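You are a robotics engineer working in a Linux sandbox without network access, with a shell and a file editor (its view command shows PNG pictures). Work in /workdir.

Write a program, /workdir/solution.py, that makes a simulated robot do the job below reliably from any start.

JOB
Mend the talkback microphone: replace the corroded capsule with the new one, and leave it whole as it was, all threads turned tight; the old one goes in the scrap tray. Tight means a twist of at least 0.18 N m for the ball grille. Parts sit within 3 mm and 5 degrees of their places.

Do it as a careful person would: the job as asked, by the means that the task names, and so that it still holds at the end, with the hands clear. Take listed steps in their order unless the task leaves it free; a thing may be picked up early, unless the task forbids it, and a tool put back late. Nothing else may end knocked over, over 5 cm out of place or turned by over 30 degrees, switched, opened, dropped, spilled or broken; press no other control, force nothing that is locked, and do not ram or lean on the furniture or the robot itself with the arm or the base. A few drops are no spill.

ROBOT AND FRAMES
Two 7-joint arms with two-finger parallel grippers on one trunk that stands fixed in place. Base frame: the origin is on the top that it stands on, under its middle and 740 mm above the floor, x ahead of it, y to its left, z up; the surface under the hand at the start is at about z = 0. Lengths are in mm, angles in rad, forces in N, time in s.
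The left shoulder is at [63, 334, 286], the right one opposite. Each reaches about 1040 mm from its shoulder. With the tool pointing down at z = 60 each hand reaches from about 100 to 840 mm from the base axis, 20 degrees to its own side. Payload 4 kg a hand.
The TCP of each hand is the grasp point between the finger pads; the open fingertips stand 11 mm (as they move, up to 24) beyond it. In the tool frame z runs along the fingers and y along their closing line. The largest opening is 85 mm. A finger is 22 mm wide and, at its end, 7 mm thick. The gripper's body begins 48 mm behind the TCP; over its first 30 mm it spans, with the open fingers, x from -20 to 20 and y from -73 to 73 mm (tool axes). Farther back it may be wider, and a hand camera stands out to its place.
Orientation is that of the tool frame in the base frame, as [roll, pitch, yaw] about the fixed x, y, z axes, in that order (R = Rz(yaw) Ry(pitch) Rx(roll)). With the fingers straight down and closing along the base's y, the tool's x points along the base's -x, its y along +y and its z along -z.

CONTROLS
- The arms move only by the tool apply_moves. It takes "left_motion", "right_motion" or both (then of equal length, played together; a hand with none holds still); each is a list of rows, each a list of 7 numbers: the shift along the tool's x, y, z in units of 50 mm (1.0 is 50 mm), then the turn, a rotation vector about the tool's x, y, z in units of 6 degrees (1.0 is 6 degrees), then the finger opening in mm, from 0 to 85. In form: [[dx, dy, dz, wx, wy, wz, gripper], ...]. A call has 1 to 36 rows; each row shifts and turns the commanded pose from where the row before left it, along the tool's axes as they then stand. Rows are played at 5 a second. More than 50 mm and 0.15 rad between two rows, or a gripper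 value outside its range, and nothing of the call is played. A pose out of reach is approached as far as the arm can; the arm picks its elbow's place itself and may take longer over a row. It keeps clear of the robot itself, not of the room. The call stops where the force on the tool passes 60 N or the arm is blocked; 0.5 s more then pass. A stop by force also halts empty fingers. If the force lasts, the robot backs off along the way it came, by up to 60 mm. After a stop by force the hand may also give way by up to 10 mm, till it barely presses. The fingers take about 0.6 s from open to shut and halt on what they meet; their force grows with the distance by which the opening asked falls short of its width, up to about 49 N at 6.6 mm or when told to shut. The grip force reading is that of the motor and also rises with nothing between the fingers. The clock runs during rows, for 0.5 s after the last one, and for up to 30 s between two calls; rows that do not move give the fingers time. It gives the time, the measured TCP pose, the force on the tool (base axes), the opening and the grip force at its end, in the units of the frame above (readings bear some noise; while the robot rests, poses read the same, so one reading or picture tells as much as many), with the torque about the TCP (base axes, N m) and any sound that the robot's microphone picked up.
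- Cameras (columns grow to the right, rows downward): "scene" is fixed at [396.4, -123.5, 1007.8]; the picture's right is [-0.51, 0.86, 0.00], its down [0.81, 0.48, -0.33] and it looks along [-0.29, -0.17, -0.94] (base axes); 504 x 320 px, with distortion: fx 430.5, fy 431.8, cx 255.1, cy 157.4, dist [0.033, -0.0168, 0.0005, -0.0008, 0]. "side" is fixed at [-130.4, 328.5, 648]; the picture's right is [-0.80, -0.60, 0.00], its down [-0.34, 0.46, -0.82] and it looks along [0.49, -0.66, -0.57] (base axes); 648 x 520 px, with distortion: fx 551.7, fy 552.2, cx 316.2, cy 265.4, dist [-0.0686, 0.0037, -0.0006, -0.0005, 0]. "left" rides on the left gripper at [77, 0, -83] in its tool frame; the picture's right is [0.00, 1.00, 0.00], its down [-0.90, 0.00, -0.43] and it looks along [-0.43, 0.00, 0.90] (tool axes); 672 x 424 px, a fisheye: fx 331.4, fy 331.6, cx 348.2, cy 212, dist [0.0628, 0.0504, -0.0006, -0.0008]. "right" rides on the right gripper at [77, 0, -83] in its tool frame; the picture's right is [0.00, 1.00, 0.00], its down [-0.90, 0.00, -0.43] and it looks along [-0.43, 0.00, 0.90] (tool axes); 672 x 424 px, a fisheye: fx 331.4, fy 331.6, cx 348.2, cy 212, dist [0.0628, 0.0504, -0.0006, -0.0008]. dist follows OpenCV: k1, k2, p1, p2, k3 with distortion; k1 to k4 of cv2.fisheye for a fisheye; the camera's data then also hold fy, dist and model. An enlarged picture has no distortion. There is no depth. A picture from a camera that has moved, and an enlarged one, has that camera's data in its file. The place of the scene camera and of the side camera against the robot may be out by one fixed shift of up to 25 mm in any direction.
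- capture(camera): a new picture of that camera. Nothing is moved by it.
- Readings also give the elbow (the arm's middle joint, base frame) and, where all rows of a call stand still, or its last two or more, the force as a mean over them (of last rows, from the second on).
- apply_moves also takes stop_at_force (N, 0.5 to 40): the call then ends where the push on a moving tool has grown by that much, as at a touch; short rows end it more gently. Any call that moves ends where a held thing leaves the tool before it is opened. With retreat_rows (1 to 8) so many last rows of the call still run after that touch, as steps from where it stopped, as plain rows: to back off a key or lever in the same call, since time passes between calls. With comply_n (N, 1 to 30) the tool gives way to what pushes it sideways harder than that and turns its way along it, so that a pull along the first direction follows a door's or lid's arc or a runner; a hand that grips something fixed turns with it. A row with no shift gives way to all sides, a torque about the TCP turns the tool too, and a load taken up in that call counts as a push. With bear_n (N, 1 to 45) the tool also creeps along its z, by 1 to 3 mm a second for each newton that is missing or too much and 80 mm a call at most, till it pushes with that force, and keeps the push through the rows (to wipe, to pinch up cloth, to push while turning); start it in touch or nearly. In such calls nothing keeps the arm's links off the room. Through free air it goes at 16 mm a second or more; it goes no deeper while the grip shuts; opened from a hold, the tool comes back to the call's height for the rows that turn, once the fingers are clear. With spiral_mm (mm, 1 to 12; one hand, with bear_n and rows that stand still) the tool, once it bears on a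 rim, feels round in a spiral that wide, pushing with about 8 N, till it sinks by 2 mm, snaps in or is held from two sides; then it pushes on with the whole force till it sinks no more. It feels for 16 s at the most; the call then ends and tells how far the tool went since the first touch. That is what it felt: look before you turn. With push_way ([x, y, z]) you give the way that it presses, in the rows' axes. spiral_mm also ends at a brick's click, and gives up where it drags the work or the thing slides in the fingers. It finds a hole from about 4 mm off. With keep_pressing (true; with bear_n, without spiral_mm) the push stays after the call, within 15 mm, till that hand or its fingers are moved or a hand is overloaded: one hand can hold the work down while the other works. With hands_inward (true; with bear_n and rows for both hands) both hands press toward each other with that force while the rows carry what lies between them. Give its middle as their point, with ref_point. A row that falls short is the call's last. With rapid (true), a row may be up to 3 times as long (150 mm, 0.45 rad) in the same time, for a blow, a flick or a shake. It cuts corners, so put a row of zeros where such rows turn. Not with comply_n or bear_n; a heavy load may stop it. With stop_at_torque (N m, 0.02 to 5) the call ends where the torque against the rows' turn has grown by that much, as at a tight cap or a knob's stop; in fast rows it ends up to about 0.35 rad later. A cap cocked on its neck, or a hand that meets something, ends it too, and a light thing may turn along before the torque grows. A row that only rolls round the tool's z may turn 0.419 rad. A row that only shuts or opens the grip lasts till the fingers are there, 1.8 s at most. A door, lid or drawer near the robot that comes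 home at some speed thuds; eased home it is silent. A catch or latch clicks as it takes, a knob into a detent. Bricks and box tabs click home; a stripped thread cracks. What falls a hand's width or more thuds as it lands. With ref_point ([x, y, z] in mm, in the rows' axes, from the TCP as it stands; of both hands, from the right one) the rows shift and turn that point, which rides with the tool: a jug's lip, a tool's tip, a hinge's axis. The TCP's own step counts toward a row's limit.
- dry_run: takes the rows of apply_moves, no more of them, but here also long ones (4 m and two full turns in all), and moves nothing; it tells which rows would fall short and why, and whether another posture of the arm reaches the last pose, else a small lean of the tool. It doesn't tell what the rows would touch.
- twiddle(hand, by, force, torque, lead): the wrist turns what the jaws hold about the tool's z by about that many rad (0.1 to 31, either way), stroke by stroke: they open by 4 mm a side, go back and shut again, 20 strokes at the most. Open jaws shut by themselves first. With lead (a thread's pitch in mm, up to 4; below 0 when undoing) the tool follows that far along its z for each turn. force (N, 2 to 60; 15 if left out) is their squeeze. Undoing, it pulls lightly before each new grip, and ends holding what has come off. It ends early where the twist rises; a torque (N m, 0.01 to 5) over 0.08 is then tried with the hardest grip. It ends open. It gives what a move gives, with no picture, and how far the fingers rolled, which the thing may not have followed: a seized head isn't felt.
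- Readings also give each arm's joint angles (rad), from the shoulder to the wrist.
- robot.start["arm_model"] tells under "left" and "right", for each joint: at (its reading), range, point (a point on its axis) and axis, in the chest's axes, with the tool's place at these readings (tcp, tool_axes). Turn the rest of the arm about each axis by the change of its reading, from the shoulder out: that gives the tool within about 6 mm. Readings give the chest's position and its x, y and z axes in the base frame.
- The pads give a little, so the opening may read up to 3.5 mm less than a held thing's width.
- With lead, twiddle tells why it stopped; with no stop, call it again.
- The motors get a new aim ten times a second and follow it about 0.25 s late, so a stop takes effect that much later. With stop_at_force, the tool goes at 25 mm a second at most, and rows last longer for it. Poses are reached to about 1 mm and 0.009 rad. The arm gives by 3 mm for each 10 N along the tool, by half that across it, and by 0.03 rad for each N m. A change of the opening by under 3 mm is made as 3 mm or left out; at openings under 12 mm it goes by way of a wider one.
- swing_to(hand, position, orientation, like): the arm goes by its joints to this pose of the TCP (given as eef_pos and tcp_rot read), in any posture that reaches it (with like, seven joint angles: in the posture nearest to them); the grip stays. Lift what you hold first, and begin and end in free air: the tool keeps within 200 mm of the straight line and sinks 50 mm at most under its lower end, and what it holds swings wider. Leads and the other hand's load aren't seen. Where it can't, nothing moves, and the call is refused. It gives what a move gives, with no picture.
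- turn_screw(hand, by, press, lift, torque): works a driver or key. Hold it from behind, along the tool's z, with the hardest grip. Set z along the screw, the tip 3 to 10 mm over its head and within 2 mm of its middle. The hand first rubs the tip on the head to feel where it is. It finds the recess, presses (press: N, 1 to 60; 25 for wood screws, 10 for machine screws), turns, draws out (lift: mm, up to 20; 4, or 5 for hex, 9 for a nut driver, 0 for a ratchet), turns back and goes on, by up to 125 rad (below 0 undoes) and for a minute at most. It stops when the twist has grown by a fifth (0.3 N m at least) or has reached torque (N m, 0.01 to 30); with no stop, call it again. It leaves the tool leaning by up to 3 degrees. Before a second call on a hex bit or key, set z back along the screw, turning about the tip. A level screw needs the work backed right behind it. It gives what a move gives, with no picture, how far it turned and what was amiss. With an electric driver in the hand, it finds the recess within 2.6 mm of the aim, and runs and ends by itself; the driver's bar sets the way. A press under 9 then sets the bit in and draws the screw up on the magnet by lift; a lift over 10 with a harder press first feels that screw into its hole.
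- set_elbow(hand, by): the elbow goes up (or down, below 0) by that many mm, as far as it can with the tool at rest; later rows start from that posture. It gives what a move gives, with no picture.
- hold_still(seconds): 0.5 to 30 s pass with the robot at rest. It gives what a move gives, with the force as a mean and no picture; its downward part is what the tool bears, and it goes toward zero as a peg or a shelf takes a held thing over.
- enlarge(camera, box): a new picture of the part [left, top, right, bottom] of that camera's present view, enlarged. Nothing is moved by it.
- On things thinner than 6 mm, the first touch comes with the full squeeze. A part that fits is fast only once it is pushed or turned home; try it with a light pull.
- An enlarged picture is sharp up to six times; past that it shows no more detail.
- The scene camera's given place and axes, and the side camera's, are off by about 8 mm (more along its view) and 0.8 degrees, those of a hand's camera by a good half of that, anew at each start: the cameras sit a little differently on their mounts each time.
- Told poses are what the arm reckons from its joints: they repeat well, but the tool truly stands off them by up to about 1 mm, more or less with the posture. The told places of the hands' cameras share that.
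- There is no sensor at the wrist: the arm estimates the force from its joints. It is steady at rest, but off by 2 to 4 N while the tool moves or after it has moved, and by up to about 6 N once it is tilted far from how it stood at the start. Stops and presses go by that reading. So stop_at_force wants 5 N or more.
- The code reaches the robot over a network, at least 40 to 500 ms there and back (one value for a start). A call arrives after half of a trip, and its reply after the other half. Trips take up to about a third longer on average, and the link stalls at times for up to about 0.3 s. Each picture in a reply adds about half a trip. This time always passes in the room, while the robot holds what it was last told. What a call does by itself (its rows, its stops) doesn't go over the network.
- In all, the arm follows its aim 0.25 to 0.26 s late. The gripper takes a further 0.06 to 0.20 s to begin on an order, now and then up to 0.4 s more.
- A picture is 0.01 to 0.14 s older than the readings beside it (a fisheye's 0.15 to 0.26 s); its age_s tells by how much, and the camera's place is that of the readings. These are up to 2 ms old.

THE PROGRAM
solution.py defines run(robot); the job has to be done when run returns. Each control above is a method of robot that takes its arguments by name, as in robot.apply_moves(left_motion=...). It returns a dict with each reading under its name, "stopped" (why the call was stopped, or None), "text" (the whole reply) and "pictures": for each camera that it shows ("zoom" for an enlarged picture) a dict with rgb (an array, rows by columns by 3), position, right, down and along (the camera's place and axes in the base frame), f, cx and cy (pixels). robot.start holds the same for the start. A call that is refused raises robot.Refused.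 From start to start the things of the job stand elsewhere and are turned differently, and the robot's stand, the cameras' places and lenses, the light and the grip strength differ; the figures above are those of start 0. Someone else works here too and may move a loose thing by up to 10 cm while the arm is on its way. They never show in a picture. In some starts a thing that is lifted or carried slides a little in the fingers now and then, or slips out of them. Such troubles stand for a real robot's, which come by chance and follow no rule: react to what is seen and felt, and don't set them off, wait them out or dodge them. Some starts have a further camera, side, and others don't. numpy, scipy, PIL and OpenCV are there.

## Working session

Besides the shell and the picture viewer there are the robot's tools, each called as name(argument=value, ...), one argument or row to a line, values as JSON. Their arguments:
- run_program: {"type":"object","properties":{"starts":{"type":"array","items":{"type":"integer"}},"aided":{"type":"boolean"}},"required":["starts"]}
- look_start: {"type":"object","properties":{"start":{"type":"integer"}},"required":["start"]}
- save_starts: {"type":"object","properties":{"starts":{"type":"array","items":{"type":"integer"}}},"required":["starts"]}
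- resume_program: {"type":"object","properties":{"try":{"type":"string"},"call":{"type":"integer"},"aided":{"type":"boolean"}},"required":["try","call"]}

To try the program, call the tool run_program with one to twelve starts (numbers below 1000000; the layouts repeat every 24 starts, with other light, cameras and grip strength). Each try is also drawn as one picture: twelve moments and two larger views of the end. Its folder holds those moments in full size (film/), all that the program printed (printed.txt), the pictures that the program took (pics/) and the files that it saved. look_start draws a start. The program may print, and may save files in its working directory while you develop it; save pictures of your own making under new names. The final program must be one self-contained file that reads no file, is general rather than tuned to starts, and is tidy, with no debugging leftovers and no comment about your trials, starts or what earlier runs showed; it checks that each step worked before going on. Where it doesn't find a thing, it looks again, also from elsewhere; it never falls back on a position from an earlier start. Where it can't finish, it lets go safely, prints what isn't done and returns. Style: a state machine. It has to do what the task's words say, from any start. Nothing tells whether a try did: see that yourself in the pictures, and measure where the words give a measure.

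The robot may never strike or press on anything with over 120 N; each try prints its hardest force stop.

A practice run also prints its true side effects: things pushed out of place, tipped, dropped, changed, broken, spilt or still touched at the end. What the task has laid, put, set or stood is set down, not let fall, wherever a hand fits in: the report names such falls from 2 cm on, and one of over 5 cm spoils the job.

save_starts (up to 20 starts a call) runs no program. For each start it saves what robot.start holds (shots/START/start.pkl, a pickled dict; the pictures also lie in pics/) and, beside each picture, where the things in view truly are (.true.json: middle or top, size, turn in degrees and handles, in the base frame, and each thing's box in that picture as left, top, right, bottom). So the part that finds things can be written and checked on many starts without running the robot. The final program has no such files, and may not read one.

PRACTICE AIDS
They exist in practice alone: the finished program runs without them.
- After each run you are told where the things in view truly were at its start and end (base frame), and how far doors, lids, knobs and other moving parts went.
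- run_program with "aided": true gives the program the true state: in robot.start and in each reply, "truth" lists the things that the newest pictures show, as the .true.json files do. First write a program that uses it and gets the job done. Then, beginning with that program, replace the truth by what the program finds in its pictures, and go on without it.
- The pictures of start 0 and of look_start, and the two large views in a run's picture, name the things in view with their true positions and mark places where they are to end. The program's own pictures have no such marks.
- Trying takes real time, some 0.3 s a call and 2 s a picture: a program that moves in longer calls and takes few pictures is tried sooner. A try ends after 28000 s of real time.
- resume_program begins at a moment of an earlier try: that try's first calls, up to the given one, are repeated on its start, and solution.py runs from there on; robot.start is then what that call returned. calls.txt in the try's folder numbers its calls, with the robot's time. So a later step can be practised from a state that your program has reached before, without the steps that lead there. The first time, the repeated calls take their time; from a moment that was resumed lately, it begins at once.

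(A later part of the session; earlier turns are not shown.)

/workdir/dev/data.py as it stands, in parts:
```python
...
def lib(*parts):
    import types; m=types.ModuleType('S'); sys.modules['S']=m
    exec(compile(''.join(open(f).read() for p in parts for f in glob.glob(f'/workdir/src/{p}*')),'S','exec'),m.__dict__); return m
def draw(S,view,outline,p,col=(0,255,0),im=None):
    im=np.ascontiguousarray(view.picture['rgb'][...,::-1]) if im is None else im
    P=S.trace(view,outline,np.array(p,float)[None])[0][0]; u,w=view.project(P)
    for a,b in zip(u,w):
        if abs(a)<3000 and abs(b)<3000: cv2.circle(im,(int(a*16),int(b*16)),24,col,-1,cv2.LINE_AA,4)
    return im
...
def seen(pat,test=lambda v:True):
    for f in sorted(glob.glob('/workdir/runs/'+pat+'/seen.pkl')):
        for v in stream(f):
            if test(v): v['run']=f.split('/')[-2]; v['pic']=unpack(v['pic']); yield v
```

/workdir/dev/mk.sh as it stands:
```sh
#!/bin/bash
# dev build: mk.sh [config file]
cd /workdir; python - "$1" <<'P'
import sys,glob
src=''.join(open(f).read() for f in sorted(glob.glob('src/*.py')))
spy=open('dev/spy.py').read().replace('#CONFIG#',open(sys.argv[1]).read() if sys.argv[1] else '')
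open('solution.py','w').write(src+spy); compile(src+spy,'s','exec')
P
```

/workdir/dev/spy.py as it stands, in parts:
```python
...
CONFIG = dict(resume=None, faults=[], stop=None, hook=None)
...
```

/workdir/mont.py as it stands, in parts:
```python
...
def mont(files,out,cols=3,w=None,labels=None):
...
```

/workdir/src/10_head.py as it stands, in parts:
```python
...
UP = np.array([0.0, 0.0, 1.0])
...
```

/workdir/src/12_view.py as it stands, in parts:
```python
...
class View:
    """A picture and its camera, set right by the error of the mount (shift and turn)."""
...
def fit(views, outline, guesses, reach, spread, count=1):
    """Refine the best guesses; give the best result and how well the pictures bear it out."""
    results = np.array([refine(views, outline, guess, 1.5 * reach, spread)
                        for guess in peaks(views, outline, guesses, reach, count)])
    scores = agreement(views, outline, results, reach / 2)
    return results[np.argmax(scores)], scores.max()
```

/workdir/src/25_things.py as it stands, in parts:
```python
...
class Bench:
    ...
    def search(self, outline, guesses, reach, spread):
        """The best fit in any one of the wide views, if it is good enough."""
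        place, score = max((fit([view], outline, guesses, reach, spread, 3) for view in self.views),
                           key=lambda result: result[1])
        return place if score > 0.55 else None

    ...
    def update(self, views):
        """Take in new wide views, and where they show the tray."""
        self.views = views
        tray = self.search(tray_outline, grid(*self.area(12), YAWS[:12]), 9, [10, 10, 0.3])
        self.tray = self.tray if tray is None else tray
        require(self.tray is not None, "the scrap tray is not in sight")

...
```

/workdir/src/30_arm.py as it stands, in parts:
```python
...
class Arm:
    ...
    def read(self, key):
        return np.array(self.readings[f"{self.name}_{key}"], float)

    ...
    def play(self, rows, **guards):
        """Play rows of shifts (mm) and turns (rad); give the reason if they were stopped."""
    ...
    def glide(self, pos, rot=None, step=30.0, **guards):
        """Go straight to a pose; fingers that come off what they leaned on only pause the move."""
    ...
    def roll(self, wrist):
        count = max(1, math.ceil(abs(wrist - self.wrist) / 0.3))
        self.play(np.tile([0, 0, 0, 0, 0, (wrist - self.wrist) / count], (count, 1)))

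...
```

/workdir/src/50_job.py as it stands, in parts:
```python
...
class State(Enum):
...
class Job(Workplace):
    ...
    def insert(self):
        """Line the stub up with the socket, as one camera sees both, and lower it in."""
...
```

```bash
cd /workdir; awk '/STATE TIGHTEN/{p=1} p' runs/021_start69/log.txt | cut -c1-150 | awk '/STATE INSPECT/{exit} {print}' | grep -v "capsule" | head -78 | cut -c9-; 
```

```text
#472 STATE TIGHTEN mic [255.67 250.44   0.  ]
#473   l rows11 [0. 0. 0.] -3.23 g85 -> [255.5 249.  234.9] F [ 0.5  1.2 -0.4] Tz 0.04 w 85.3 q7 -1.616  
#474   l rows1 [1.5  0.25 0.  ] 0.00 g85 -> [256.3 251.5 234.8] F [ 0.7 -1.  -0.5] Tz 0.14 w 85.3 q7 -1.606  
#475   l rows14 [-1.17 -0.39 69.66] 0.00 g85 -> [255.5 249.7 164.8] F [0.1 0.1 1.9] Tz 0.04 w 85.3 q7 -1.96  
#477     fit measure grille_outline [97] [256.   250.22 159.14  -0.    -1.57] score 0.87 cpu 0.0
#478   l rows1 [ 0.43  0.18 -0.04] 0.00 g85 -> [255.8 249.8 165.1] F [0.2 0.1 2. ] Tz 0.05 w 85.3 q7 -1.96  
#479   l rows1 [ 0.43  0.18 -0.04] 0.00 g85 -> [256.4 250.6 164.9] F [2.4 0.1 1.6] Tz 0.0 w 85.3 q7 -1.955  
#480   l rows1 [-0.4  -0.38 -0.24] 0.00 g85 -> [256.4 250.4 164.9] F [2.3 0.4 1.6] Tz 0.0 w 85.3 q7 -1.957  
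#481   l rows2 [0. 0. 0.] 0.00 g0 -> [255.4 250.4 165.1] F [1.47 1.65 1.4 ] Tz 0.01 w 52.5 q7 -1.953  
#482   l rows2 [-0.    0.01  2.  ] 0.00 g0 -> [255.4 250.4 165. ] F [-0.4  3.4  8.9] Tz 0.02 w 52.5 q7 -1.955  
#483   l rows4 [0.   0.   0.16] 1.00 g0 -> [255.9 250.1 164.8] F [-0.9  3.3 11.4] Tz -0.05 w 52.5 q7 -1.299  
#483       truth ball grille [256.0, 250.0, 159.0] 61.0 0
#484   l rows4 [0.   0.   0.16] 1.00 g0 -> [256.  249.5 164.8] F [-0.7  0.9  7.7] Tz 0.04 w 52.5 q7 -0.756  
#484       truth ball grille [256.0, 250.0, 159.0] 3.0 0
#485   l rows4 [0.   0.   0.16] 1.00 g0 -> [255.5 249.3 164.6] F [-2.7 -4.   4.1] Tz 0.01 w 52.5 q7 -0.113  
#485       truth ball grille [256.0, 250.0, 159.0] -54.0 0
#486   l rows4 [0.   0.   0.16] 1.00 g0 -> [255.  249.8 164.4] F [-4.1 -1.   3.8] Tz 0.11 w 52.5 q7 0.621  
#486       truth ball grille [256.0, 250.0, 158.0] -112.0 0
#487   l rows4 [0.   0.   0.16] 1.00 g0 -> [255.  250.6 164.2] F [-4.8  2.   3.6] Tz 0.1 w 52.5 q7 1.381  
#487       truth ball grille [256.0, 250.0, 158.0] -169.0 0
#488   l rows4 [0.   0.   0.16] 1.00 g0 -> [258.3 252.3 164.4] F [-2.6  1.7 -2.5] Tz 0.08 w 52.5 q7 2.11  
#488       truth ball grille [259.0, 252.0, 158.0] 135.0 0
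#488       truth talkback microphone [259.0, 252.0, 68.0] -91.0 0
#488       truth microphone leaflet [419.0, 238.0, 143.0] -91.0 0
#489   l rows4 [0.   0.   0.16] 1.00 g0 -> [259.6 253.  164.8] F [-0.2 -2.4 -3.1] Tz 0.0 w 52.5 q7 3.058  
#489       truth ball grille [260.0, 253.0, 159.0] 78.0 1
#489       truth talkback microphone [260.0, 252.0, 68.0] -92.0 0
#489       truth microphone leaflet [420.0, 224.0, 143.0] -91.0 0
#490   l rows2 [ 0.04  0.03 -2.  ] 0.00 g0 -> [259.1 253.2 164.9] F [ 2.8 -1.4 -8.1] Tz 0.0 w 52.5 q7 3.056  
#490       truth ball grille [259.0, 253.0, 159.0] 77.0 1
#490       truth talkback microphone [259.0, 252.0, 69.0] -92.0 1
#490       truth microphone leaflet [420.0, 223.0, 143.0] -91.0 0
#491   l rows2 [0. 0. 0.] 0.00 g66 -> [263.2 256.2 167.5] F [-0.31 -0.83 -1.14] Tz -0.03 w 66.1 q7 3.04  
#491       truth ball grille [264.0, 252.0, 158.0] 80.0 0
#491       truth talkback microphone [264.0, 252.0, 68.0] -88.0 0
#491       truth microphone leaflet [421.0, 222.0, 144.0] -91.0 0
#492   l rows19 [0. 0. 0.] -5.44 g66 -> [256.2 250.5 165.5] F [ 1.   0.7 -0.4] Tz -0.07 w 66.1 q7 -0.534  
#492       truth ball grille [264.0, 252.0, 158.0] 129.0 0
#492       truth microphone leaflet [421.0, 228.0, 144.0] -91.0 0
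#493   l rows1 [-0.19  0.29  0.6 ] 0.00 g66 -> [255.4 250.5 164.2] F [ 1.3  0.3 -1.1] Tz 0.02 w 66.1 q7 -0.541  
#494   l rows1 [ 0.61  0.26 -0.7 ] 0.00 g66 -> [256.1 249.6 165.2] F [0.6 0.8 1.5] Tz 0.06 w 66.1 q7 -0.539  
#495   l rows1 [-0.12 -0.61  0.3 ] 0.00 g66 -> [256.1 250.3 165.1] F [0.7 0.1 0.6] Tz 0.03 w 66.1 q7 -0.536  
#496   l rows2 [0. 0. 0.] 0.00 g0 -> [255.9 251.6 165.1] F [ 0.45  2.73 -0.24] Tz -0.03 w 51.3 q7 -0.529  
#497   l rows2 [-0.    0.01  2.  ] 0.00 g0 -> [255.9 251.6 165.1] F [-3.1  6.2  8.4] Tz -0.02 w 51.3 q7 -0.531  
#498   l rows4 [0.   0.   0.16] 1.00 g0 -> [258.6 253.1 165.9] F [ 3.7 11.7 10.7] Tz 0.12 w 50.8 q7 0.038  
#498       truth ball grille [262.0, 248.0, 159.0] 75.0 1
#498       truth talkback microphone [263.0, 250.0, 69.0] -88.0 1
#499   l rows4 [0.   0.   0.16] 1.00 g0 -> [259.5 250.7 167.2] F [ 7.8  9.6 11.4] Tz 0.14 w 50.8 q7 0.616  
#499       truth ball grille [257.0, 245.0, 161.0] 18.0 3
#499       truth talkback microphone [261.0, 249.0, 71.0] -88.0 3
#500   l rows4 [0.   0.   0.16] 1.00 g0 -> [259.6 248.9 167.5] F [9.3 2.9 8.9] Tz 0.06 w 50.8 q7 1.311  
#500       truth ball grille [253.0, 248.0, 161.0] -39.0 4
#500       truth talkback microphone [259.0, 248.0, 72.0] -92.0 4
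#501   l rows4 [0.   0.   0.16] 1.00 g0 -> [258.1 246.8 167.3] F [ 7.  -5.1  8.2] Tz 0.07 w 50.8 q7 2.063  
#501       truth ball grille [254.0, 252.0, 161.0] -97.0 4
#501       truth talkback microphone [257.0, 247.0, 72.0] -98.0 4
#502   l rows4 [0.   0.   0.16] 1.00 g0 -> [255.5 246.5 166.9] F [-0.9 -7.7  9.3] Tz 0.12 w 50.5 q7 2.805  
#502       truth ball grille [258.0, 252.0, 160.0] -154.0 3
#502       truth talkback microphone [256.0, 247.0, 71.0] -104.0 3
#503   l rows2 [-0.02  0.   -2.  ] 0.00 g0 -> [255.3 246.4 166.9] F [-0.5 -6.7  4.6] Tz 0.11 w 50.5 q7 2.805  
#503       truth ball grille [257.0, 252.0, 160.0] -154.0 3
#504   l rows2 [0. 0. 0.] 0.00 g66 -> [254.5 244.6 166.8] F [ 0.25 -0.21  0.42] Tz 0.0 w 66.4 q7 2.8  
#504       truth ball grille [254.0, 244.0, 157.0] -154.0 0
#504       truth talkback microphone [254.0, 244.0, 68.0] -104.0 0
#505   l rows18 [0. 0. 0.] -5.20 g66 -> [256.4 250.2 164.8] F [0.4 2.  0.1] Tz 0.05 w 66.4 q7 -0.614  
#505       truth ball grille [254.0, 244.0, 157.0] -127.0 0
#506   l rows1 [-0.4  -0.08 -2.1 ] 0.00 g66 -> [256.  250.  166.9] F [ 0.   1.7 -3.7] Tz -0.01 w 66.4 q7 -0.588  
#507   l rows2 [0. 0. 0.] 0.00 g0 -> [257.5 246.9 168.3] F [ 1.02 -5.6   0.86] Tz -0.02 w 50.5 q7 -0.579  
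#507       truth ball grille [254.0, 247.0, 159.0] -126.0 1
#507       truth talkback microphone [254.0, 245.0, 69.0] -104.0 1
#508   l rows2 [-0.01 -0.01  2.  ] 0.00 g0 -> [257.8 246.4 168.1] F [ 2.1 -6.2  6.4] Tz 0.06 w 50.5 q7 -0.604  
#508       truth ball grille [254.0, 246.0, 158.0] -126.0 1
#509   l rows4 [0.   0.   0.16] 1.00 g0 -> [258.3 244.6 168.4] F [ -0.3 -10.6  10.1] Tz 0.12 w 50.8 q7 0.035  
#509       truth ball grille [256.0, 248.0, 159.0] 177.0 2
#509       truth talkback microphone [255.0, 245.0, 70.0] -104.0 2
#510   l rows4 [0.   0.   0.16] 1.00 g0 -> [255.2 245.3 168.9] F [-6.9 -6.2  9.3] Tz 0.05 w 50.8 q7 0.588  
#510       truth ball grille [257.0, 249.0, 159.0] 120.0 2
#510       truth talkback microphone [255.0, 247.0, 70.0] -106.0 2
```

```bash
cd /workdir; grep -c "leaflet \[" runs/021_*/log.txt; for r in runs/021_*; do echo $r $(grep "truth microphone leaflet" $r/log.txt | sed 's/ *truth microphone leaflet//' | awk '{print $2,$3,$4,$5,$6}' | tr '\n' ';' | cut -c1-330); done; grep -n "swing" runs/021_start69/log.txt | tail -8 | cut -c1-200; ls runs/021_start69 runs/021_start69/film; sed -n 470,474p runs/021_start69/calls.txt
```

```text
runs/021_start48/log.txt:1
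runs/021_start50/log.txt:1
runs/021_start52/log.txt:2
runs/021_start57/log.txt:1
runs/021_start59/log.txt:1
runs/021_start62/log.txt:1
runs/021_start69/log.txt:6
runs/021_start70/log.txt:1
runs/021_start73/log.txt:1
runs/021_start75/log.txt:1
runs/021_start48 #0 [425.0, -352.0, 143.0] -87.0;
runs/021_start50 #0 [415.0, 308.0, 143.0] -91.0;
runs/021_start52 #0 [428.0, 215.0, 143.0] -92.0;#226 [429.0, 215.0, 144.0] -92.0;
runs/021_start57 #0 [426.0, 367.0, 143.0] -88.0;
runs/021_start59 #0 [431.0, 236.0, 143.0] -91.0;
runs/021_start62 #0 [413.0, 219.0, 143.0] -91.0;
runs/021_start69 #0 [419.0, 252.0, 143.0] -90.0;#488 [419.0, 238.0, 143.0] -91.0;#489 [420.0, 224.0, 143.0] -91.0;#490 [420.0, 223.0, 143.0] -91.0;#491 [421.0, 222.0, 144.0] -91.0;#492 [421.0, 228.0, 144.0] -91.0;
runs/021_start70 #0 [428.0, 260.0, 143.0] -89.0;
runs/021_start73 #0 [432.0, 262.0, 143.0] -91.0;
runs/021_start75 #0 [430.0, 204.0, 143.0] -89.0;
461:  689.2 #425   l swing -> [139.9 499.6 250.2] F [1.2 1.  0.9] Tz 0.03 w 85.3 q [-2.04 -0.3  -0.64  2.23 -0.2   1.16  0.45] like 0.02  
468:  701.1 #431   l swing -> [141.7 547.5 102.6] F [0.3 0.6 2. ] Tz -0.03 w 75.1 q [-1.32  0.56  0.05  2.06 -0.15  1.05 -0.09] like 0.02  
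478:  715.3 #440   l swing -> [266.6 423.6 168. ] F [0.8 1.3 1.2] Tz 0.07 w 52.5 q [-0.64  0.38  0.05  2.05 -0.21  1.21 -0.24] like 0.01  
480:  717.8 #441   l swing -> [258.1 251.3 229.8] F [0.3 2.8 0.2] Tz 0.1 w 52.5 q [-0.01  0.21 -0.    2.05 -0.26  1.35 -0.41] like 0.01  
502:  736.7 #456   l swing -> [255.2 250.3 234.8] F [ 1.4  0.4 -1. ] Tz -0.02 w 85.3 q [ 0.37 -0.15 -0.01  2.24  0.    1.04 -0.64] like 0.02  
775:  881.8 #574   l swing -> [255.9 250.4 234.8] F [ 0.7 -0.5  1.4] Tz 0.1 w 85.3 q [-0.86 -0.27 -0.95  2.22 -0.25  1.09 -0.48] like 0.03  
786:  899.9 #591   l swing -> [323.7 471.9 332.3] F [ 0.9  0.6 -0.5] Tz -0.09 w 85.3 q [-0.3  -0.02  0.2   1.8  -0.    1.37  1.06] like 0.25  
787:  903.4 #592   l swing -> [130.  680.1 429.7] F [0.4 2.5 0.2] Tz 0.01 w 85.3 q [-1.36  0.1   0.02  1.35 -0.    1.68  1.38] like 0.02  
runs/021_start69:
calls.txt
film
film.png
log.txt
pics
printed.txt
seen.pkl
snaps.pkl
solution.py

runs/021_start69/film:
00_0s.png
01_41s.png
02_74s.png
03_100s.png
04_149s.png
05_215s.png
06_300s.png
07_414s.png
08_571s.png
09_673s.png
10_789s.png
11_903s.png
470 749.1 s enlarge
471 750.3 s hold_still
472 750.4 s enlarge
473 755.2 s apply_moves
474 756.1 s apply_moves
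```

View /workdir/runs/021_start69/film/10_789s.png

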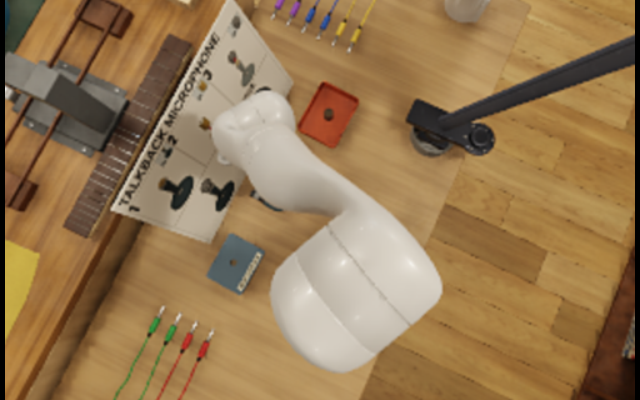

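```bash
cd /workdir; python - <<'P'
import re,glob
# q7 change per commanded roll in screwing states
for f in sorted(glob.glob('runs/021*/log.txt')):
    st='';prev=None;out=[]
    for l in open(f):
        m=re.match(r'\s*([\d.]+) #(\d+) STATE (\w+)',l)
        if m: st=m[3]
        m=re.search(r'(\w) swing.*q (\[.*?\])',l)
        if m: q=m[1]+m[2]; prev=None
        m=re.search(r'rows\d+ \[.*?\] (\S+) g.*q7 (\S+)',l)
        if m:
            r,q7=float(m[1]),float(m[2])
            if prev is not None and abs(r)>3 and st in('UNSCREW','TIGHTEN'): out.append(f'{st[0]}{(q7-prev)/r:.2f}' + (q if not out or out[-1][0]!=st[0] else ''))
            prev=q7
    print(f[9:16],' '.join(out))
P
```

```text
start48 U0.80l[ 1.41  0.81  0.41  0.9  -0.3   1.48  0.48] U0.84 U0.81 U0.84 U0.80 U0.83 U0.82 U0.83 T-0.70r[ 0.37 -0.14 -0.02  2.24 -0.    1.05 -2.74] T-0.70 T-0.69
start50 U-0.81r[ 1.08  0.83 -0.43  0.88  0.32  1.49 -0.36] U-0.84 U-0.81 U-0.84 U-0.81 U-0.82 U-0.81 U-0.83 U-0.81 U-0.83 T0.72l[-0.94 -0.34 -0.97  2.23 -0.3   1.13  1.96] T0.70 T0.68
start52 U-0.81r[ 1.07  0.84 -0.44  0.88  0.32  1.48 -0.37] U-0.85 U-0.79 U-0.82 U-0.82 U-0.83 U-0.82 U-0.85 T-0.79r[ 1.09  0.84 -0.42  0.86  0.31  1.49 -0.35] T-0.79 T-0.81
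start57 U-0.81r[ 1.08  0.84 -0.43  0.87  0.32  1.49 -0.37] U-0.85 U-0.79 U-0.82 U-0.80 U-0.81 U-0.82 U-0.84 U-0.80 U-0.84 U-0.81 U-0.83 T1.00l[-0.86 -0.28 -0.94  2.22 -0.25  1.09  1.89] T0.70 T0.68
start59 U-0.81r[ 1.08  0.83 -0.43  0.88  0.32  1.48 -0.37] U-0.85 U-0.79 U-0.82 U-0.81 U-0.83 U-0.82 U-0.85 T0.72l[-1.33  0.36 -2.02  2.22  0.36  1.11  2.78] T0.70 T0.71
start62 U-0.80r[ 1.08  0.83 -0.44  0.88  0.32  1.48 -0.37] U-0.85 U-0.79 U-0.82 U-0.82 U-0.83 U-0.82 U-0.85 T0.71l[-1.32  0.36 -2.02  2.22  0.36  1.12  2.78] T0.72 T0.72
start69 U-0.81r[ 1.08  0.84 -0.43  0.87  0.32  1.49 -0.37] U-0.85 U-0.79 U-0.82 U-0.81 U-0.83 U-0.82 U-0.84 T0.76l[ 0.37 -0.15 -0.01  2.24  0.    1.04 -0.64] T0.66 T0.66 T0.67 T0.99
start70 U-0.81r[ 1.08  0.83 -0.43  0.88  0.32  1.48 -0.36] U-0.85 U-0.79 U-0.81 U-0.80 U-0.80 U-0.81 U-0.83 U-0.83 T0.70l[-1.33  0.36 -2.02  2.22  0.36  1.11  2.78] T0.70 T0.71
start73 U-0.81r[ 1.08  0.83 -0.43  0.88  0.32  1.48 -0.37] U-0.85 U-0.79 U-0.82 U-0.82 U-0.84 U-0.82 U-0.83 T-0.79r[ 1.07  0.83 -0.46  0.89  0.34  1.48  1.98] T-0.79 T-0.81 T-0.79
start75 U-0.67r[ 1.18  0.55 -0.01  1.34  0.01  1.25 -0.67] U-0.80 U-0.72 U-0.75 U-0.74 U-0.78 U-0.75 U-0.79 T-0.67r[ 1.48  0.58  0.5   1.36 -0.27  1.27  1.39] T-0.74 T-0.73 T-0.74
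```

```bash
cd /workdir; for r in 50 70; do awk '/STATE UNSCREW/{p=1} p' runs/021_start$r/log.txt | cut -c1-150 | grep -v "capsule" | cut -c9- | sed -n '9,30p'; echo; done
```

```text
#83   r rows3 [ 0.    0.   -0.13] -0.80 g0 -> [254.7 250.1 162.3] F [-3.1 -6.8 10.3] Tz -0.03 w 52.4 q7 -1.307  
#83       truth ball grille [255.0, 250.0, 156.0] -44.0 0
#84   r rows6 [-0.01  0.   -6.  ] 0.00 g0 -> [254.7 250.1 162.3] F [-2.  -4.2  1.7] Tz -0.03 w 52.4 q7 -1.307  
#85   r rows15 [ 0.   0.  -0.7] -4.40 g0 -> [255.8 250.7 162.9] F [ 2.6 -2.5 -0.7] Tz -0.11 w 52.4 q7 2.396  
#85       truth ball grille [255.0, 250.0, 157.0] -152.0 0
#86   r rows7 [-0.01 -0.01 -5.  ] 0.00 g0 -> [255.8 250.7 163. ] F [  1.71  -1.43 -10.84] Tz -0.12 w 52.4 q7 2.398  
#87   r rows7 [0.01 0.01 5.  ] 0.00 g0 -> [255.8 250.7 163. ] F [ 0.96 -3.69 -0.68] Tz -0.11 w 52.4 q7 2.398  
#88   r rows2 [0. 0. 0.] 0.00 g66 -> [255.6 250.8 162.1] F [ 1.12 -2.63 -0.77] Tz -0.11 w 66.0 q7 2.396  
#89   r rows17 [0. 0. 0.] 5.00 g66 -> [255.5 251.3 162.7] F [ 0.5  0.3 -1.1] Tz -0.15 w 66.0 q7 -1.656  
#90   r rows1 [-0.12  0.4  -0.3 ] 0.00 g66 -> [255.9 250.9 162.4] F [ 0.7 -0.2 -1.1] Tz -0.17 w 66.0 q7 -1.651  
#91   r rows1 [-0.69  0.44 -0.6 ] 0.00 g66 -> [254.6 250.8 163.7] F [ 0.9  0.2 -1.2] Tz -0.19 w 66.0 q7 -1.653  
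#92   r rows1 [ 0.1 -0.6  0.7] 0.00 g66 -> [254.6 250.9 162.3] F [0.9 0.3 0.4] Tz -0.14 w 66.0 q7 -1.653  
#93   r rows2 [0. 0. 0.] 0.00 g0 -> [254.6 250.8 162.3] F [ 0.53 -1.54  0.85] Tz -0.13 w 50.8 q7 -1.655  
#94   r rows1 [0. 0. 0.] 0.00 g0 -> [254.6 250.8 162.3] F [ 0.48 -2.29  0.9 ] Tz -0.13 w 50.8 q7 -1.655  
#95   r rows3 [ 0.    0.   -0.13] -0.80 g0 -> [254.  250.1 162.6] F [-0.1 -4.4  1.1] Tz -0.23 w 50.8 q7 -1.107  
#95       truth ball grille [255.0, 250.0, 157.0] -106.0 0
#96   r rows1 [0. 0. 0.] 0.00 g0 -> [254.  250.1 162.6] F [-0.29 -4.75  1.2 ] Tz -0.22 w 50.8 q7 -1.105  
#97   r rows15 [ 0.   0.  -0.7] -4.40 g0 -> [254.6 254.4 163. ] F [ 0.   3.6 -0.3] Tz -0.07 w 50.8 q7 2.597  
#97       truth ball grille [254.0, 253.0, 158.0] 146.0 0
#97       truth talkback microphone [254.0, 254.0, 68.0] -81.0 0
#98   r rows7 [-0.04  0.01 -5.  ] 0.00 g0 -> [254.5 253.7 163.3] F [ 0.26  3.05 -5.66] Tz -0.02 w 50.8 q7 2.599  
#98       truth talkback microphone [254.0, 253.0, 68.0] -81.0 0

#83   r rows2 [0. 0. 0.] 0.00 g0 -> [255.5 249.6 162. ] F [0.39 0.4  0.56] Tz 0.1 w 52.3 q7 -1.866  
#84   r rows6 [ 0.01 -0.01  6.  ] 0.00 g0 -> [255.5 249.6 162. ] F [-0.9 -2.   9.8] Tz 0.1 w 52.3 q7 -1.866  
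#85   r rows3 [ 0.    0.   -0.13] -0.80 g0 -> [255.6 249.7 162.1] F [-1.2 -3.   9.8] Tz -0.06 w 52.3 q7 -1.321  
#85       truth ball grille [255.0, 250.0, 156.0] -44.0 0
#86   r rows6 [ 0.02 -0.   -6.  ] 0.00 g0 -> [255.6 249.7 162.1] F [-0.1 -0.3  1.2] Tz -0.06 w 52.3 q7 -1.321  
#87   r rows15 [ 0.   0.  -0.7] -4.40 g0 -> [254.9 249.6 162.7] F [-0.1 -1.5  2.7] Tz 0.02 w 52.3 q7 2.4  
#87       truth ball grille [255.0, 250.0, 157.0] -152.0 0
#88   r rows7 [-0.02  0.   -5.  ] 0.00 g0 -> [254.9 249.6 162.7] F [ 0.44  0.82 -8.82] Tz 0.07 w 52.3 q7 2.403  
#89   r rows7 [ 0.02 -0.    5.  ] 0.00 g0 -> [254.9 249.6 162.7] F [ 0.24 -1.83  1.32] Tz 0.08 w 52.3 q7 2.403  
#90   r rows2 [0. 0. 0.] 0.00 g66 -> [255.1 249.5 161.6] F [ 0.33 -0.84  1.76] Tz 0.11 w 66.0 q7 2.402  
#91   r rows17 [0. 0. 0.] 5.00 g66 -> [255.2 249.4 162.6] F [ 0.7 -0.3  0.5] Tz 0.05 w 66.0 q7 -1.548  
#92   r rows1 [-0.23  0.26 -0.1 ] 0.00 g66 -> [255.2 249.4 162.5] F [ 0.5 -0.2  0.3] Tz 0.03 w 66.0 q7 -1.546  
#93   r rows1 [-0.23  0.26 -0.2 ] 0.00 g66 -> [255.3 249.4 162.6] F [ 0.5 -0.4  0.6] Tz 0.03 w 66.0 q7 -1.546  
#94   r rows1 [-0.29  0.33 -0.1 ] 0.00 g66 -> [254.  249.3 162.4] F [ 0.8 -0.4  0.7] Tz 0.03 w 66.0 q7 -1.546  
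#95   r rows2 [0. 0. 0.] 0.00 g0 -> [254.8 250.1 163. ] F [2.29 2.14 0.73] Tz -0.06 w 50.9 q7 -1.55  
#96   r rows1 [0. 0. 0.] 0.00 g0 -> [254.8 250.1 163. ] F [2.95 3.14 0.84] Tz -0.03 w 50.9 q7 -1.55  
#97   r rows3 [ 0.    0.   -0.13] -0.80 g0 -> [254.6 249.8 163.1] F [ 2.1 -0.4  1.3] Tz -0.09 w 50.9 q7 -0.976  
#97       truth ball grille [255.0, 250.0, 157.0] -106.0 0
#98   r rows1 [0. 0. 0.] 0.00 g0 -> [254.6 249.8 163.1] F [ 2.57 -0.63  2.07] Tz -0.07 w 50.9 q7 -0.974  
#99   r rows15 [ 0.   0.  -0.7] -4.40 g0 -> [255.3 250.3 163.7] F [4.2 3.3 0.9] Tz 0.01 w 50.9 q7 2.609  
#99       truth ball grille [255.0, 250.0, 158.0] 146.0 0
#100   r rows7 [-0.02 -0.   -5.  ] 0.00 g0 -> [255.2 250.3 163.7] F [ 4.15  2.83 -5.69] Tz 0.01 w 50.9 q7 2.613  
```

```bash
cd /workdir; for r in 50 70; do awk '/STATE UNSCREW/{p=1} p' runs/021_start$r/log.txt | cut -c1-150 | grep -v "capsule" | cut -c9- | awk '/STATE PUT/{exit} {print}' | grep -B2 -A0 "truth talk" | head -24; echo; done; grep -E "STATE|TROUBLE" runs/021_start70/log.txt | head -12
```

```text
#97   r rows15 [ 0.   0.  -0.7] -4.40 g0 -> [254.6 254.4 163. ] F [ 0.   3.6 -0.3] Tz -0.07 w 50.8 q7 2.597  
#97       truth ball grille [254.0, 253.0, 158.0] 146.0 0
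#97       truth talkback microphone [254.0, 254.0, 68.0] -81.0 0
#98   r rows7 [-0.04  0.01 -5.  ] 0.00 g0 -> [254.5 253.7 163.3] F [ 0.26  3.05 -5.66] Tz -0.02 w 50.8 q7 2.599  
#98       truth talkback microphone [254.0, 253.0, 68.0] -81.0 0
--
#100   r rows2 [0. 0. 0.] 0.00 g66 -> [254.3 254.8 163.2] F [ 1.02 -1.58 -0.86] Tz -0.03 w 66.5 q7 2.602  
#100       truth ball grille [254.0, 254.0, 158.0] 146.0 0
#100       truth talkback microphone [254.0, 254.0, 68.0] -81.0 0
--
#107   r rows3 [ 0.    0.   -0.13] -0.80 g0 -> [255.4 253.2 164. ] F [ 3.7  3.1 -1.7] Tz -0.09 w 50.3 q7 -1.011  
#107       truth ball grille [252.0, 253.0, 158.0] -168.0 0
#107       truth talkback microphone [253.0, 254.0, 68.0] -80.0 0
#108   r rows1 [0. 0. 0.] 0.00 g0 -> [255.3 253.1 164. ] F [ 3.67  3.25 -1.66] Tz -0.09 w 50.3 q7 -1.011  
#108       truth talkback microphone [252.0, 254.0, 68.0] -80.0 0
#109   r rows15 [ 0.   0.  -0.7] -4.40 g0 -> [249.7 250.9 164.2] F [-4.3 -3.6 -0.2] Tz -0.03 w 50.3 q7 2.581  
#109       truth ball grille [251.0, 253.0, 159.0] 84.0 0
#109       truth talkback microphone [251.0, 253.0, 68.0] -78.0 0
--
#119   r rows15 [ 0.   0.  -0.7] -4.40 g0 -> [250.9 251.5 167.6] F [-5.1 -5.   1.6] Tz -0.04 w 50.8 q7 2.573  
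#119       truth ball grille [252.0, 256.0, 162.0] 24.0 4
#119       truth talkback microphone [249.0, 252.0, 70.0] -73.0 2
#120   r rows7 [-0.01  0.05 -5.  ] 0.00 g0 -> [252.5 250.7 169.1] F [-3.49 -3.95 -2.51] Tz -0.03 w 50.8 q7 2.578  
#120       truth ball grille [254.0, 255.0, 163.0] 24.0 4

#157   r rows3 [ 0.    0.   -0.13] -0.80 g0 -> [256.1 249.8 160.7] F [0.  0.  2.1] Tz -0.48 w 50.9 q7 -1.878  
#157       truth ball grille [256.0, 250.0, 159.0] 48.0 0
#157       truth talkback microphone [256.0, 250.0, 68.0] -72.0 0
#158   r rows6 [ 0.02  0.   -6.  ] 0.00 g0 -> [255.1 249.7 161.8] F [ 2.   0.2 -1.4] Tz 0.01 w 50.9 q7 -1.868  
#158       truth ball grille [255.0, 250.0, 160.0] 48.0 0
#158       truth talkback microphone [255.0, 250.0, 68.0] -71.0 0

    0.0 #0 STATE SURVEY mic None
   25.7 #12 STATE CALIBRATE mic [250.73 237.44   0.  ]
   97.0 #57 STATE INSPECT mic [254.97 249.26   0.  ]
  114.8 #74 STATE UNSCREW mic [254.86 249.16   0.  ]
  209.4 #125 TROUBLE the right hand has lost its load
  209.4 #125 STATE RECOVER mic [254.86 249.16   0.  ]
  217.5 #128 STATE INSPECT mic [254.86 249.16   0.  ]
  237.9 #146 STATE UNSCREW mic [254.99 249.57   0.  ]
  265.0 #161 STATE PUT_ASIDE mic [254.99 249.57   0.  ]
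  281.8 #168 STATE INSPECT mic [254.99 249.57   0.  ]
  300.7 #186 STATE PULL mic [255.38 249.89   0.  ]
  322.7 #200 STATE SCRAP mic [255.38 249.89   0.  ]
```

```bash
cd /workdir; cat > dev/c_roll.py <<'P'
def hook(job, state):
    arm = job.arm
    def show(tag):
        print(tag, arm.pos, arm.posture, arm.read('elbow'), arm.read('ft_force'))
    show('start'); print(arm.kin.low, arm.kin.high)
    arm.roll(2.6 if state is State.UNSCREW else -2.4); show('roll')
    arm.glide(job.bench.mic + 165 * UP); show('down')
    for k in range(8):
        arm.play(np.tile([0, 0, 0, 0, 0, -0.25 if state is State.UNSCREW else 0.25], (4, 1))[:3 if state is State.UNSCREW else 4]); show(k)
        if abs(arm.wrist) > 2.7: break
    raise Halt
CONFIG.update(resume=('021_start69', 472), hook=hook)
P
dev/mk.sh dev/c_roll.py
```

```text
(no output)
```

resume_program(
  try="021_start69",
  call=472,
  aided=true,
)

```text
start 69: the program ran to its end; ended at 765 s after 9 calls; force stops 0; side effects: mr leaflet is still touched; picture: runs/022_start69/film.png
truly, at the start (base frame, mm): new capsule middle [191.0, 460.0, 12.0], turned -167.0 degrees; ball grille middle [255.0, 250.0, 156.0], turned -90.0 degrees; scrap top [237.0, 59.0, 4.0], turned -93.0 degrees; microphone leaflet middle [419.0, 252.0, 143.0], turned -90.0 degrees; scrap tray middle [237.0, 59.0, 13.0], turned -93.0 degrees; maple block middle [660.0, -40.0, 135.0], turned 90.0 degrees; middle fret middle [565.0, 300.0, 146.0], slid to 0.0 (shut 0.0, open 2.0); blue patch plug middle [380.0, -135.0, 7.0], turned 2.0 degrees; blue patch plug middle [340.0, -135.0, 7.0], turned 2.0 degrees; purple patch plug middle [420.0, -135.0, 7.0], turned 2.0 degrees; talkback microphone middle [255.0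, 250.0, 68.0], turned -90.0 degrees; guitar neck middle [565.0, 300.0, 133.0], turned 90.0 degrees; yellow patch plug middle [300.0, -135.0, 7.0], turned 2.0 degrees; purple patch plug middle [460.0, -135.0, 7.0], turned 2.0 degrees; yellow patch plug middle [260.0, -135.0, 7.0], turned 2.0 degrees; blue patch lead middle [360.0, -259.0, 3.0]
truly, at the end (base frame, mm): new capsule middle [256.0, 250.0, 146.0], turned 134.0 degrees; ball grille middle [256.0, 250.0, 159.0], turned 118.0 degrees; corroded capsule middle [236.0, 61.0, 21.0], turned -97.0 degrees; scrap top [237.0, 59.0, 4.0], turned -93.0 degrees; talkback microphone middle [256.0, 250.0, 68.0], turned -89.0 degrees; microphone leaflet middle [421.0, 220.0, 143.0], turned -91.0 degrees; scrap tray middle [237.0, 59.0, 13.0], turned -93.0 degrees; capsule board middle [279.0, 453.0, 7.0], turned -93.0 degrees; middle fret middle [565.0, 300.0, 146.0], slid to 0.0 (shut 0.0, open 2.0); guitar neck middle [565.0, 300.0, 133.0], turned 90.0 degrees; red patch plug middle [260.0, 635.0, 7.0], turned -178.0 degrees; red patch plug middle [300.0, 635.0, 7.0], turned -178.0 degrees; yellow patch plug middle [260.0, -135.0, 7.0], turned 2.0 degrees; green patch plug middle [340.0, 635.0, 7.0], turned -178.0 degrees; yellow patch plug middle [300.0, -135.0, 7.0], turned 2.0 degrees; blue patch plug middle [340.0, -135.0, 7.0], turned 2.0 degrees
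truly, parts that move: middle fret slides from 0 (shut) to 2 (open) mm: 0 at the start, 0 to 0 on the way, 0 at the end; fret press ram slides from 0 (shut) to 25 (open) mm: 0 at the start, 0 to 0 on the way, 0 at the end; fret press lever turns from 0 (shut) to 100 (open) degrees: -0 at the start, -0 to -0 on the way, -0 at the end
start [255.8 250.  234.7] [ 1.66 -0.36  0.96  2.26  0.33  1.11  0.83] [ 80.9 472.8 681. ] [0.4 0.8 0.3]
[-3.05 -2.2  -3.05  0.03 -3.05 -2.04 -3.05] [3.05 2.2  3.05 2.53 3.05 2.04 3.05]
roll [255.5 249.2 235.4] [-0.65 -0.21 -0.84  2.22 -0.18  1.07 -1.61] [-17.9 279.  696. ] [1.6 1.6 1.4]
down [255.1 251.2 164.4] [-0.63  0.05 -1.02  2.38  0.06  0.74 -1.95] [ 66.8 345.  705.8] [ 1.2 -0.4  0.5]
0 [255.8 251.2 164.8] [-0.97  0.21 -1.49  2.38  0.31  0.77 -1.26] [ 97.9 405.1 698.1] [ 0.2  0.9 -0.4]
1 [255.7 251.3 164.1] [-0.91  0.49 -1.69  2.38  0.63  0.93 -0.72] [169. 490. 660.] [-1.5  0.4  1.8]
2 [255.3 250.8 164.8] [-0.78  0.78 -1.85  2.38  0.81  1.18 -0.08] [257.9 545.  588.9] [1.3 1.3 1.4]
3 [255.7 250.7 165. ] [-0.63  1.03 -2.01  2.38  0.9   1.45  0.65] [340.9 553.  506.9] [-0.7  1.4 -1.1]
4 [255.6 251.  164.3] [-0.46  1.26 -2.19  2.39  0.9   1.73  1.4 ] [410.9 520.  417.9] [-0.6  1.4 -0.8]
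5 [257.5 252.7 165.7] [-0.26  1.44 -2.39  2.39  0.84  1.99  2.13] [459.  452.  343.9] [-0.2  1.1  0.1]
6 [259.4 253.  169. ] [-0.21  1.46 -2.44  2.39  0.81  2.04  3.06] [464.9 435.1 337. ] [ 1.2  1.  -0.2]
tighten
```

```bash
cd /workdir; cat > dev/c_roll.py <<'P'
def hook(job, state):
    arm = job.arm
    def show(tag):
        print(tag, arm.pos, arm.posture, arm.read('elbow'), arm.read('ft_force'))
    show('start')
    arm.roll(2.6); show('roll')
    arm.glide(job.bench.mic + 165 * UP); show('down')
    for rep in range(2):
        for k in range(2):
            arm.play(np.tile([0, 0, 0, 0, 0, -0.29], (9, 1))); show(k)
        arm.play(np.zeros((3,6))); show('rest')
        arm.roll(2.6); show('back')
    raise Halt
CONFIG.update(resume=('021_start50', 74), hook=hook)
P
dev/mk.sh dev/c_roll.py; awk '/STATE UNSCREW/{p=1} p' runs/021_start50/log.txt | cut -c1-150 | grep -v "truth" | cut -c9- | sed -n '27,50p'
```

```text
#101   r rows18 [0. 0. 0.] 5.20 g66 -> [254.2 251.8 162.4] F [ 0.5 -0.5 -1.4] Tz -0.06 w 66.5 q7 -1.593  
#102   r rows1 [ 1.11 -0.25 -0.71] 0.00 g66 -> [255.7 250.5 163.1] F [ 0.5 -0.3 -1.4] Tz -0.03 w 66.5 q7 -1.588  
#103   r rows1 [-0.86  0.03  0.  ] 0.00 g66 -> [255.8 251.5 163.2] F [ 0.9  0.  -1.1] Tz -0.05 w 66.5 q7 -1.592  
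#104   r rows1 [-0.17  0.76  0.1 ] 0.00 g66 -> [254.9 251.6 163.1] F [ 1.2 -0.9 -1.2] Tz -0.04 w 66.5 q7 -1.592  
#105   r rows2 [0. 0. 0.] 0.00 g0 -> [255.7 251.5 163.8] F [ 2.65  0.37 -1.15] Tz -0.09 w 50.3 q7 -1.595  
#106   r rows1 [0. 0. 0.] 0.00 g0 -> [255.7 251.5 163.8] F [ 3.32  0.06 -1.25] Tz -0.09 w 50.3 q7 -1.595  
#107   r rows3 [ 0.    0.   -0.13] -0.80 g0 -> [255.4 253.2 164. ] F [ 3.7  3.1 -1.7] Tz -0.09 w 50.3 q7 -1.011  
#108   r rows1 [0. 0. 0.] 0.00 g0 -> [255.3 253.1 164. ] F [ 3.67  3.25 -1.66] Tz -0.09 w 50.3 q7 -1.011  
#109   r rows15 [ 0.   0.  -0.7] -4.40 g0 -> [249.7 250.9 164.2] F [-4.3 -3.6 -0.2] Tz -0.03 w 50.3 q7 2.581  
#110   r rows7 [ 0.01 -0.01 -5.  ] 0.00 g0 -> [249.9 251.  164.3] F [-2.85 -0.65 -7.72] Tz 0.01 w 50.3 q7 2.585  
#111   r rows7 [-0.01 -0.    5.  ] 0.00 g0 -> [249.7 250.9 164.2] F [-3.59 -3.09 -0.15] Tz -0.03 w 50.3 q7 2.583  
#112   r rows2 [0. 0. 0.] 0.00 g66 -> [249.6 250.9 164.2] F [ 0.86 -0.62 -1.41] Tz -0.03 w 66.5 q7 2.583  
#113   r rows18 [0. 0. 0.] 5.18 g66 -> [254.3 251.1 163.2] F [ 1.3 -0.2 -1.1] Tz -0.05 w 66.5 q7 -1.616  
#114   r rows1 [ 0.52 -0.62 -1.  ] 0.00 g66 -> [255.2 251.2 164. ] F [ 0.3  0.2 -1. ] Tz -0.08 w 66.5 q7 -1.614  
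#115   r rows2 [0. 0. 0.] 0.00 g0 -> [253.8 250.3 164.3] F [-0.17 -2.38 -1.08] Tz -0.04 w 51.2 q7 -1.618  
#116   r rows1 [0. 0. 0.] 0.00 g0 -> [253.8 250.3 164.3] F [-0.35 -2.89 -1.21] Tz -0.05 w 51.2 q7 -1.618  
#117   r rows3 [ 0.    0.   -0.13] -0.80 g0 -> [255.3 253.3 164.5] F [ 1.   3.7 -0.7] Tz -0.16 w 51.2 q7 -1.058  
#118   r rows1 [0. 0. 0.] 0.00 g0 -> [255.2 253.2 164.5] F [ 1.08  3.85 -0.71] Tz -0.16 w 51.2 q7 -1.058  
#119   r rows15 [ 0.   0.  -0.7] -4.40 g0 -> [250.9 251.5 167.6] F [-5.1 -5.   1.6] Tz -0.04 w 50.8 q7 2.573  
#120   r rows7 [-0.01  0.05 -5.  ] 0.00 g0 -> [252.5 250.7 169.1] F [-3.49 -3.95 -2.51] Tz -0.03 w 50.8 q7 2.578  
#121   r rows7 [-0.01 -0.03  5.  ] 0.00 g0 -> [250.4 251.5 167.7] F [-6.31 -2.98  0.7 ] Tz -0.12 w 50.8 q7 2.574  
#122   r rows2 [0. 0. 0.] 0.00 g66 -> [250.4 252.  167.4] F [ 0.09 -1.76 -1.  ] Tz -0.15 w 66.8 q7 2.574  
#123   r rows18 [0. 0. 0.] 5.17 g66 -> [254.6 251.2 164. ] F [ 0.7 -1.3 -1.1] Tz -0.01 w 66.8 q7 -1.616  
#124   r rows1 [ 0.42 -0.32 -3.7 ] 0.00 g66 -> [255.9 251.4 168.1] F [ 1.7 -0.3 -2.5] Tz -0.04 w 66.8 q7 -1.618  
```

resume_program(
  try="021_start50",
  call=74,
)

```text
start 50: the program ran to its end; ended at 157 s after 10 calls; force stops 0; side effects: none; picture: runs/023_start50/film.png
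truly, at the start (base frame, mm): new capsule middle [303.0, 526.0, 12.0], turned 134.0 degrees; ball grille middle [255.0, 250.0, 156.0], turned -90.0 degrees; scrap top [221.0, 59.0, 4.0], turned -89.0 degrees; middle fret middle [565.0, 300.0, 146.0], slid to 0.0 (shut 0.0, open 2.0); fret press lever middle [700.0, 340.0, 470.0], turned to -0.0 degrees (shut 0.0, open 100.0); guitar neck middle [565.0, 300.0, 133.0], turned 90.0 degrees; microphone leaflet middle [415.0, 308.0, 143.0], turned -91.0 degrees; maple block middle [660.0, -40.0, 135.0], turned 90.0 degrees; fret press ram middle [731.0, 300.0, 271.0], slid to 0.0 (shut 0.0, open 25.0); blue patch plug middle [380.0, -136.0, 7.0], turned 2.0 degrees; blue patch plug middle [340.0, -136.0, 7.0], turned 2.0 degrees; purple patch plug middle [420.0, -136.0, 7.0], turned 2.0 degrees; scrap tray middle [221.0, 59.0, 13.0], turned -89.0 degrees; yellow patch plug middle [300.0, -136.0, 7.0], turned 2.0 degrees; purple patch plug middle [460.0, -136.0, 7.0], turned 2.0 degrees; yellow patch plug middle [260.0, -136.0, 7.0], turned 2.0 degrees
truly, at the end (base frame, mm): new capsule middle [303.0, 526.0, 12.0], turned 134.0 degrees; ball grille middle [255.0, 250.0, 156.0], turned -90.0 degrees; scrap top [221.0, 59.0, 4.0], turned -89.0 degrees; talkback microphone middle [255.0, 250.0, 68.0], turned -90.0 degrees; microphone leaflet middle [415.0, 308.0, 143.0], turned -91.0 degrees; scrap tray middle [221.0, 59.0, 13.0], turned -89.0 degrees; capsule board middle [197.0, 440.0, 7.0], turned -119.0 degrees; middle fret middle [565.0, 300.0, 146.0], slid to 0.0 (shut 0.0, open 2.0); guitar neck middle [565.0, 300.0, 133.0], turned 90.0 degrees; red patch plug middle [260.0, 635.0, 7.0], turned -178.0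 degrees; red patch plug middle [300.0, 635.0, 7.0], turned -178.0 degrees; yellow patch plug middle [260.0, -136.0, 7.0], turned 2.0 degrees; yellow patch plug middle [300.0, -136.0, 7.0], turned 2.0 degrees; green patch plug middle [340.0, 635.0, 7.0], turned -178.0 degrees; blue patch plug middle [340.0, -136.0, 7.0], turned 2.0 degrees; green patch plug middle [380.0, 635.0, 7.0], turned -178.0 degrees
truly, parts that move: middle fret slides from 0 (shut) to 2 (open) mm: 0 at the start, 0 to 0 on the way, 0 at the end; fret press lever turns from 0 (shut) to 100 (open) degrees: -0 at the start, -0 to -0 on the way, -0 at the end; fret press ram slides from 0 (shut) to 25 (open) mm: 0 at the start, 0 to 0 on the way, 0 at the end
start [255.3 250.4 235.2] [ 0.96  0.91 -0.8   0.87  0.6   1.54  0.99] [254.1 -65.  549. ] [-0.6 -0.3  0.3]
roll [255.1 251.  236.2] [ 1.61  0.92  1.03  0.92 -0.75  1.61 -1.93] [ 55.1   8.1 536. ] [ 0.7  0.9 -1. ]
down [255.2 250.4 163.8] [ 1.64  0.97  0.98  1.06 -0.77  1.44 -1.87] [ 44.   20.9 517.9] [-0.3 -0.3 -0.9]
0 [255.9 250.3 163.6] [ 0.86  1.07 -1.11  1.01  0.91  1.49 -0.16] [307.1 -58.9 492.8] [ 1.1 -1.4 -0.5]
1 [255.1 250.8 163.9] [ 0.82  1.22 -1.46  1.01  1.22  1.67  2.34] [336.  -49.9 436.9] [ 1.2 -0.4 -0.6]
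rest [255.2 250.8 164. ] [ 0.82  1.22 -1.46  1.01  1.22  1.67  2.34] [336.  -49.9 436.9] [ 1.2 -0.4 -0.7]
back [255.3 250.6 163.9] [ 1.67  1.02  1.12  1.06 -0.88  1.51 -1.54] [ 34.   31.9 500. ] [ 0.5 -1.4  0.1]
0 [256.  251.  164.3] [ 0.88  1.02 -0.99  1.01  0.8   1.44  0.16] [292.9 -60.  509.1] [ 1.7 -0.7  0.5]
1 [255.9 250.7 163.2] [ 0.82  1.18 -1.38  1.01  1.14  1.62  2.65] [332.  -54.  450.1] [ 0.8 -0.4 -0.1]
rest [255.9 250.7 163.6] [ 0.82  1.18 -1.38  1.01  1.14  1.62  2.64] [331.9 -54.1 451. ] [ 0.7 -0.4 -0.1]
back [255.1 251.5 164.5] [ 1.69  1.04  1.19  1.06 -0.93  1.53 -1.53] [ 27.   35.1 492.1] [1.  0.  1.3]
unscrew
```

```bash
cd /workdir; cat > dev/t_cov.py <<'P'
import sys; sys.path.insert(0,'dev')
from data import *
S=lib('1','2')
V=[v for v in seen('0[12]*',lambda v:v['state']=='COVER' and v['kind']=='enlarge' and v['by']=='cover')]
print(len(V))
ims=[]
for v in V:
    t=v['truth']['ball grille']; c=np.array(t['centre'],float)
    view=S.View(v['pic'],v['mount'])
    if not (200<c[2]<240): continue
    g=np.array([[*c,0,-np.pi/2]])
    p,s=S.fit([view],S.grille_outline,g,1.0,(1,1,1,.001,.001))
    tilt=np.degrees(np.arccos(-v['rot'][2,2]))
    print(v['run'],v['id'],v['hand'][0],'tilt',round(tilt),'truth',c,t.get('tilt'),'fit-truth',p[:3]-c,round(s,2),'inhand',(c-v['pos'])@v['rot'])
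    if v['run'] in('021_start69','021_start57','021_start48','021_start50'): ims.append(draw(S,view,S.grille_outline,p))
mont(ims[:6],'v/a.png',3) if False else cv2.imwrite('v/a.png',np.hstack([cv2.resize(i,(380,380)) for i in ims[:4]]))
P
python dev/t_cov.py; grep -h "fit cover" runs/021*/log.txt | grep grille | cut -c9-
```

```text
#358     fit cover grille_outline [72] [ 254.7  -249.2   216.67    0.     -1.57] score 0.66 cpu 0.0
#324     fit cover grille_outline [60] [249.53 251.76 224.45  -0.    -1.57] score 0.56 cpu 0.0
#372     fit cover grille_outline [72] [254.13 250.85 222.74  -0.    -1.57] score 0.65 cpu 0.0
#336     fit cover grille_outline [60] [254.81 252.11 223.99   0.    -1.57] score 0.26 cpu 0.0
#430     fit cover grille_outline [62] [256.59 253.59 224.86  -0.    -1.57] score 0.21 cpu 0.0
#309     fit cover grille_outline [60] [254.69 251.29 223.37   0.    -1.57] score 0.66 cpu 0.0
#349     fit cover grille_outline [60] [253.63 250.04 224.    -0.    -1.57] score 0.67 cpu 0.0
#368     fit cover grille_outline [74] [253.77 250.22 229.73   0.    -1.57] score 0.41 cpu 0.0
#384     fit cover grille_outline [76] [254.27 250.68 224.74  -0.    -1.57] score 0.37 cpu 0.0
#448     fit cover grille_outline [90] [255.31 250.25 224.62   0.    -1.57] score 0.52 cpu 0.0
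#396     fit cover grille_outline [81] [255.2  248.6  224.37  -0.    -1.57] score 0.67 cpu 0.0
#561     fit cover grille_outline [103] [253.85 249.9  223.38   0.    -1.57] score 0.76 cpu 0.0
#334     fit cover grille_outline [60] [256.6  150.   222.93   0.    -1.57] score 0.64 cpu 0.0Traceback (most recent call last):
  File "/workdir/dev/t_cov.py", line 3, in <module>
    S=lib('1','2')
  File "/workdir/dev/data.py", line 14, in lib
    exec(compile(''.join(open(f).read() for p in parts for f in glob.glob(f'/workdir/src/{p}*')),'S','exec'),m.__dict__); return m
    ~~~~^^^^^^^^^^^^^^^^^^^^^^^^^^^^^^^^^^^^^^^^^^^^^^^^^^^^^^^^^^^^^^^^^^^^^^^^^^^^^^^^^^^^^^^^^^^^^^^^^^^^^^^^^^^^^^^^
  File "S", line 96, in <module>
NameError: name 'np' is not defined
```

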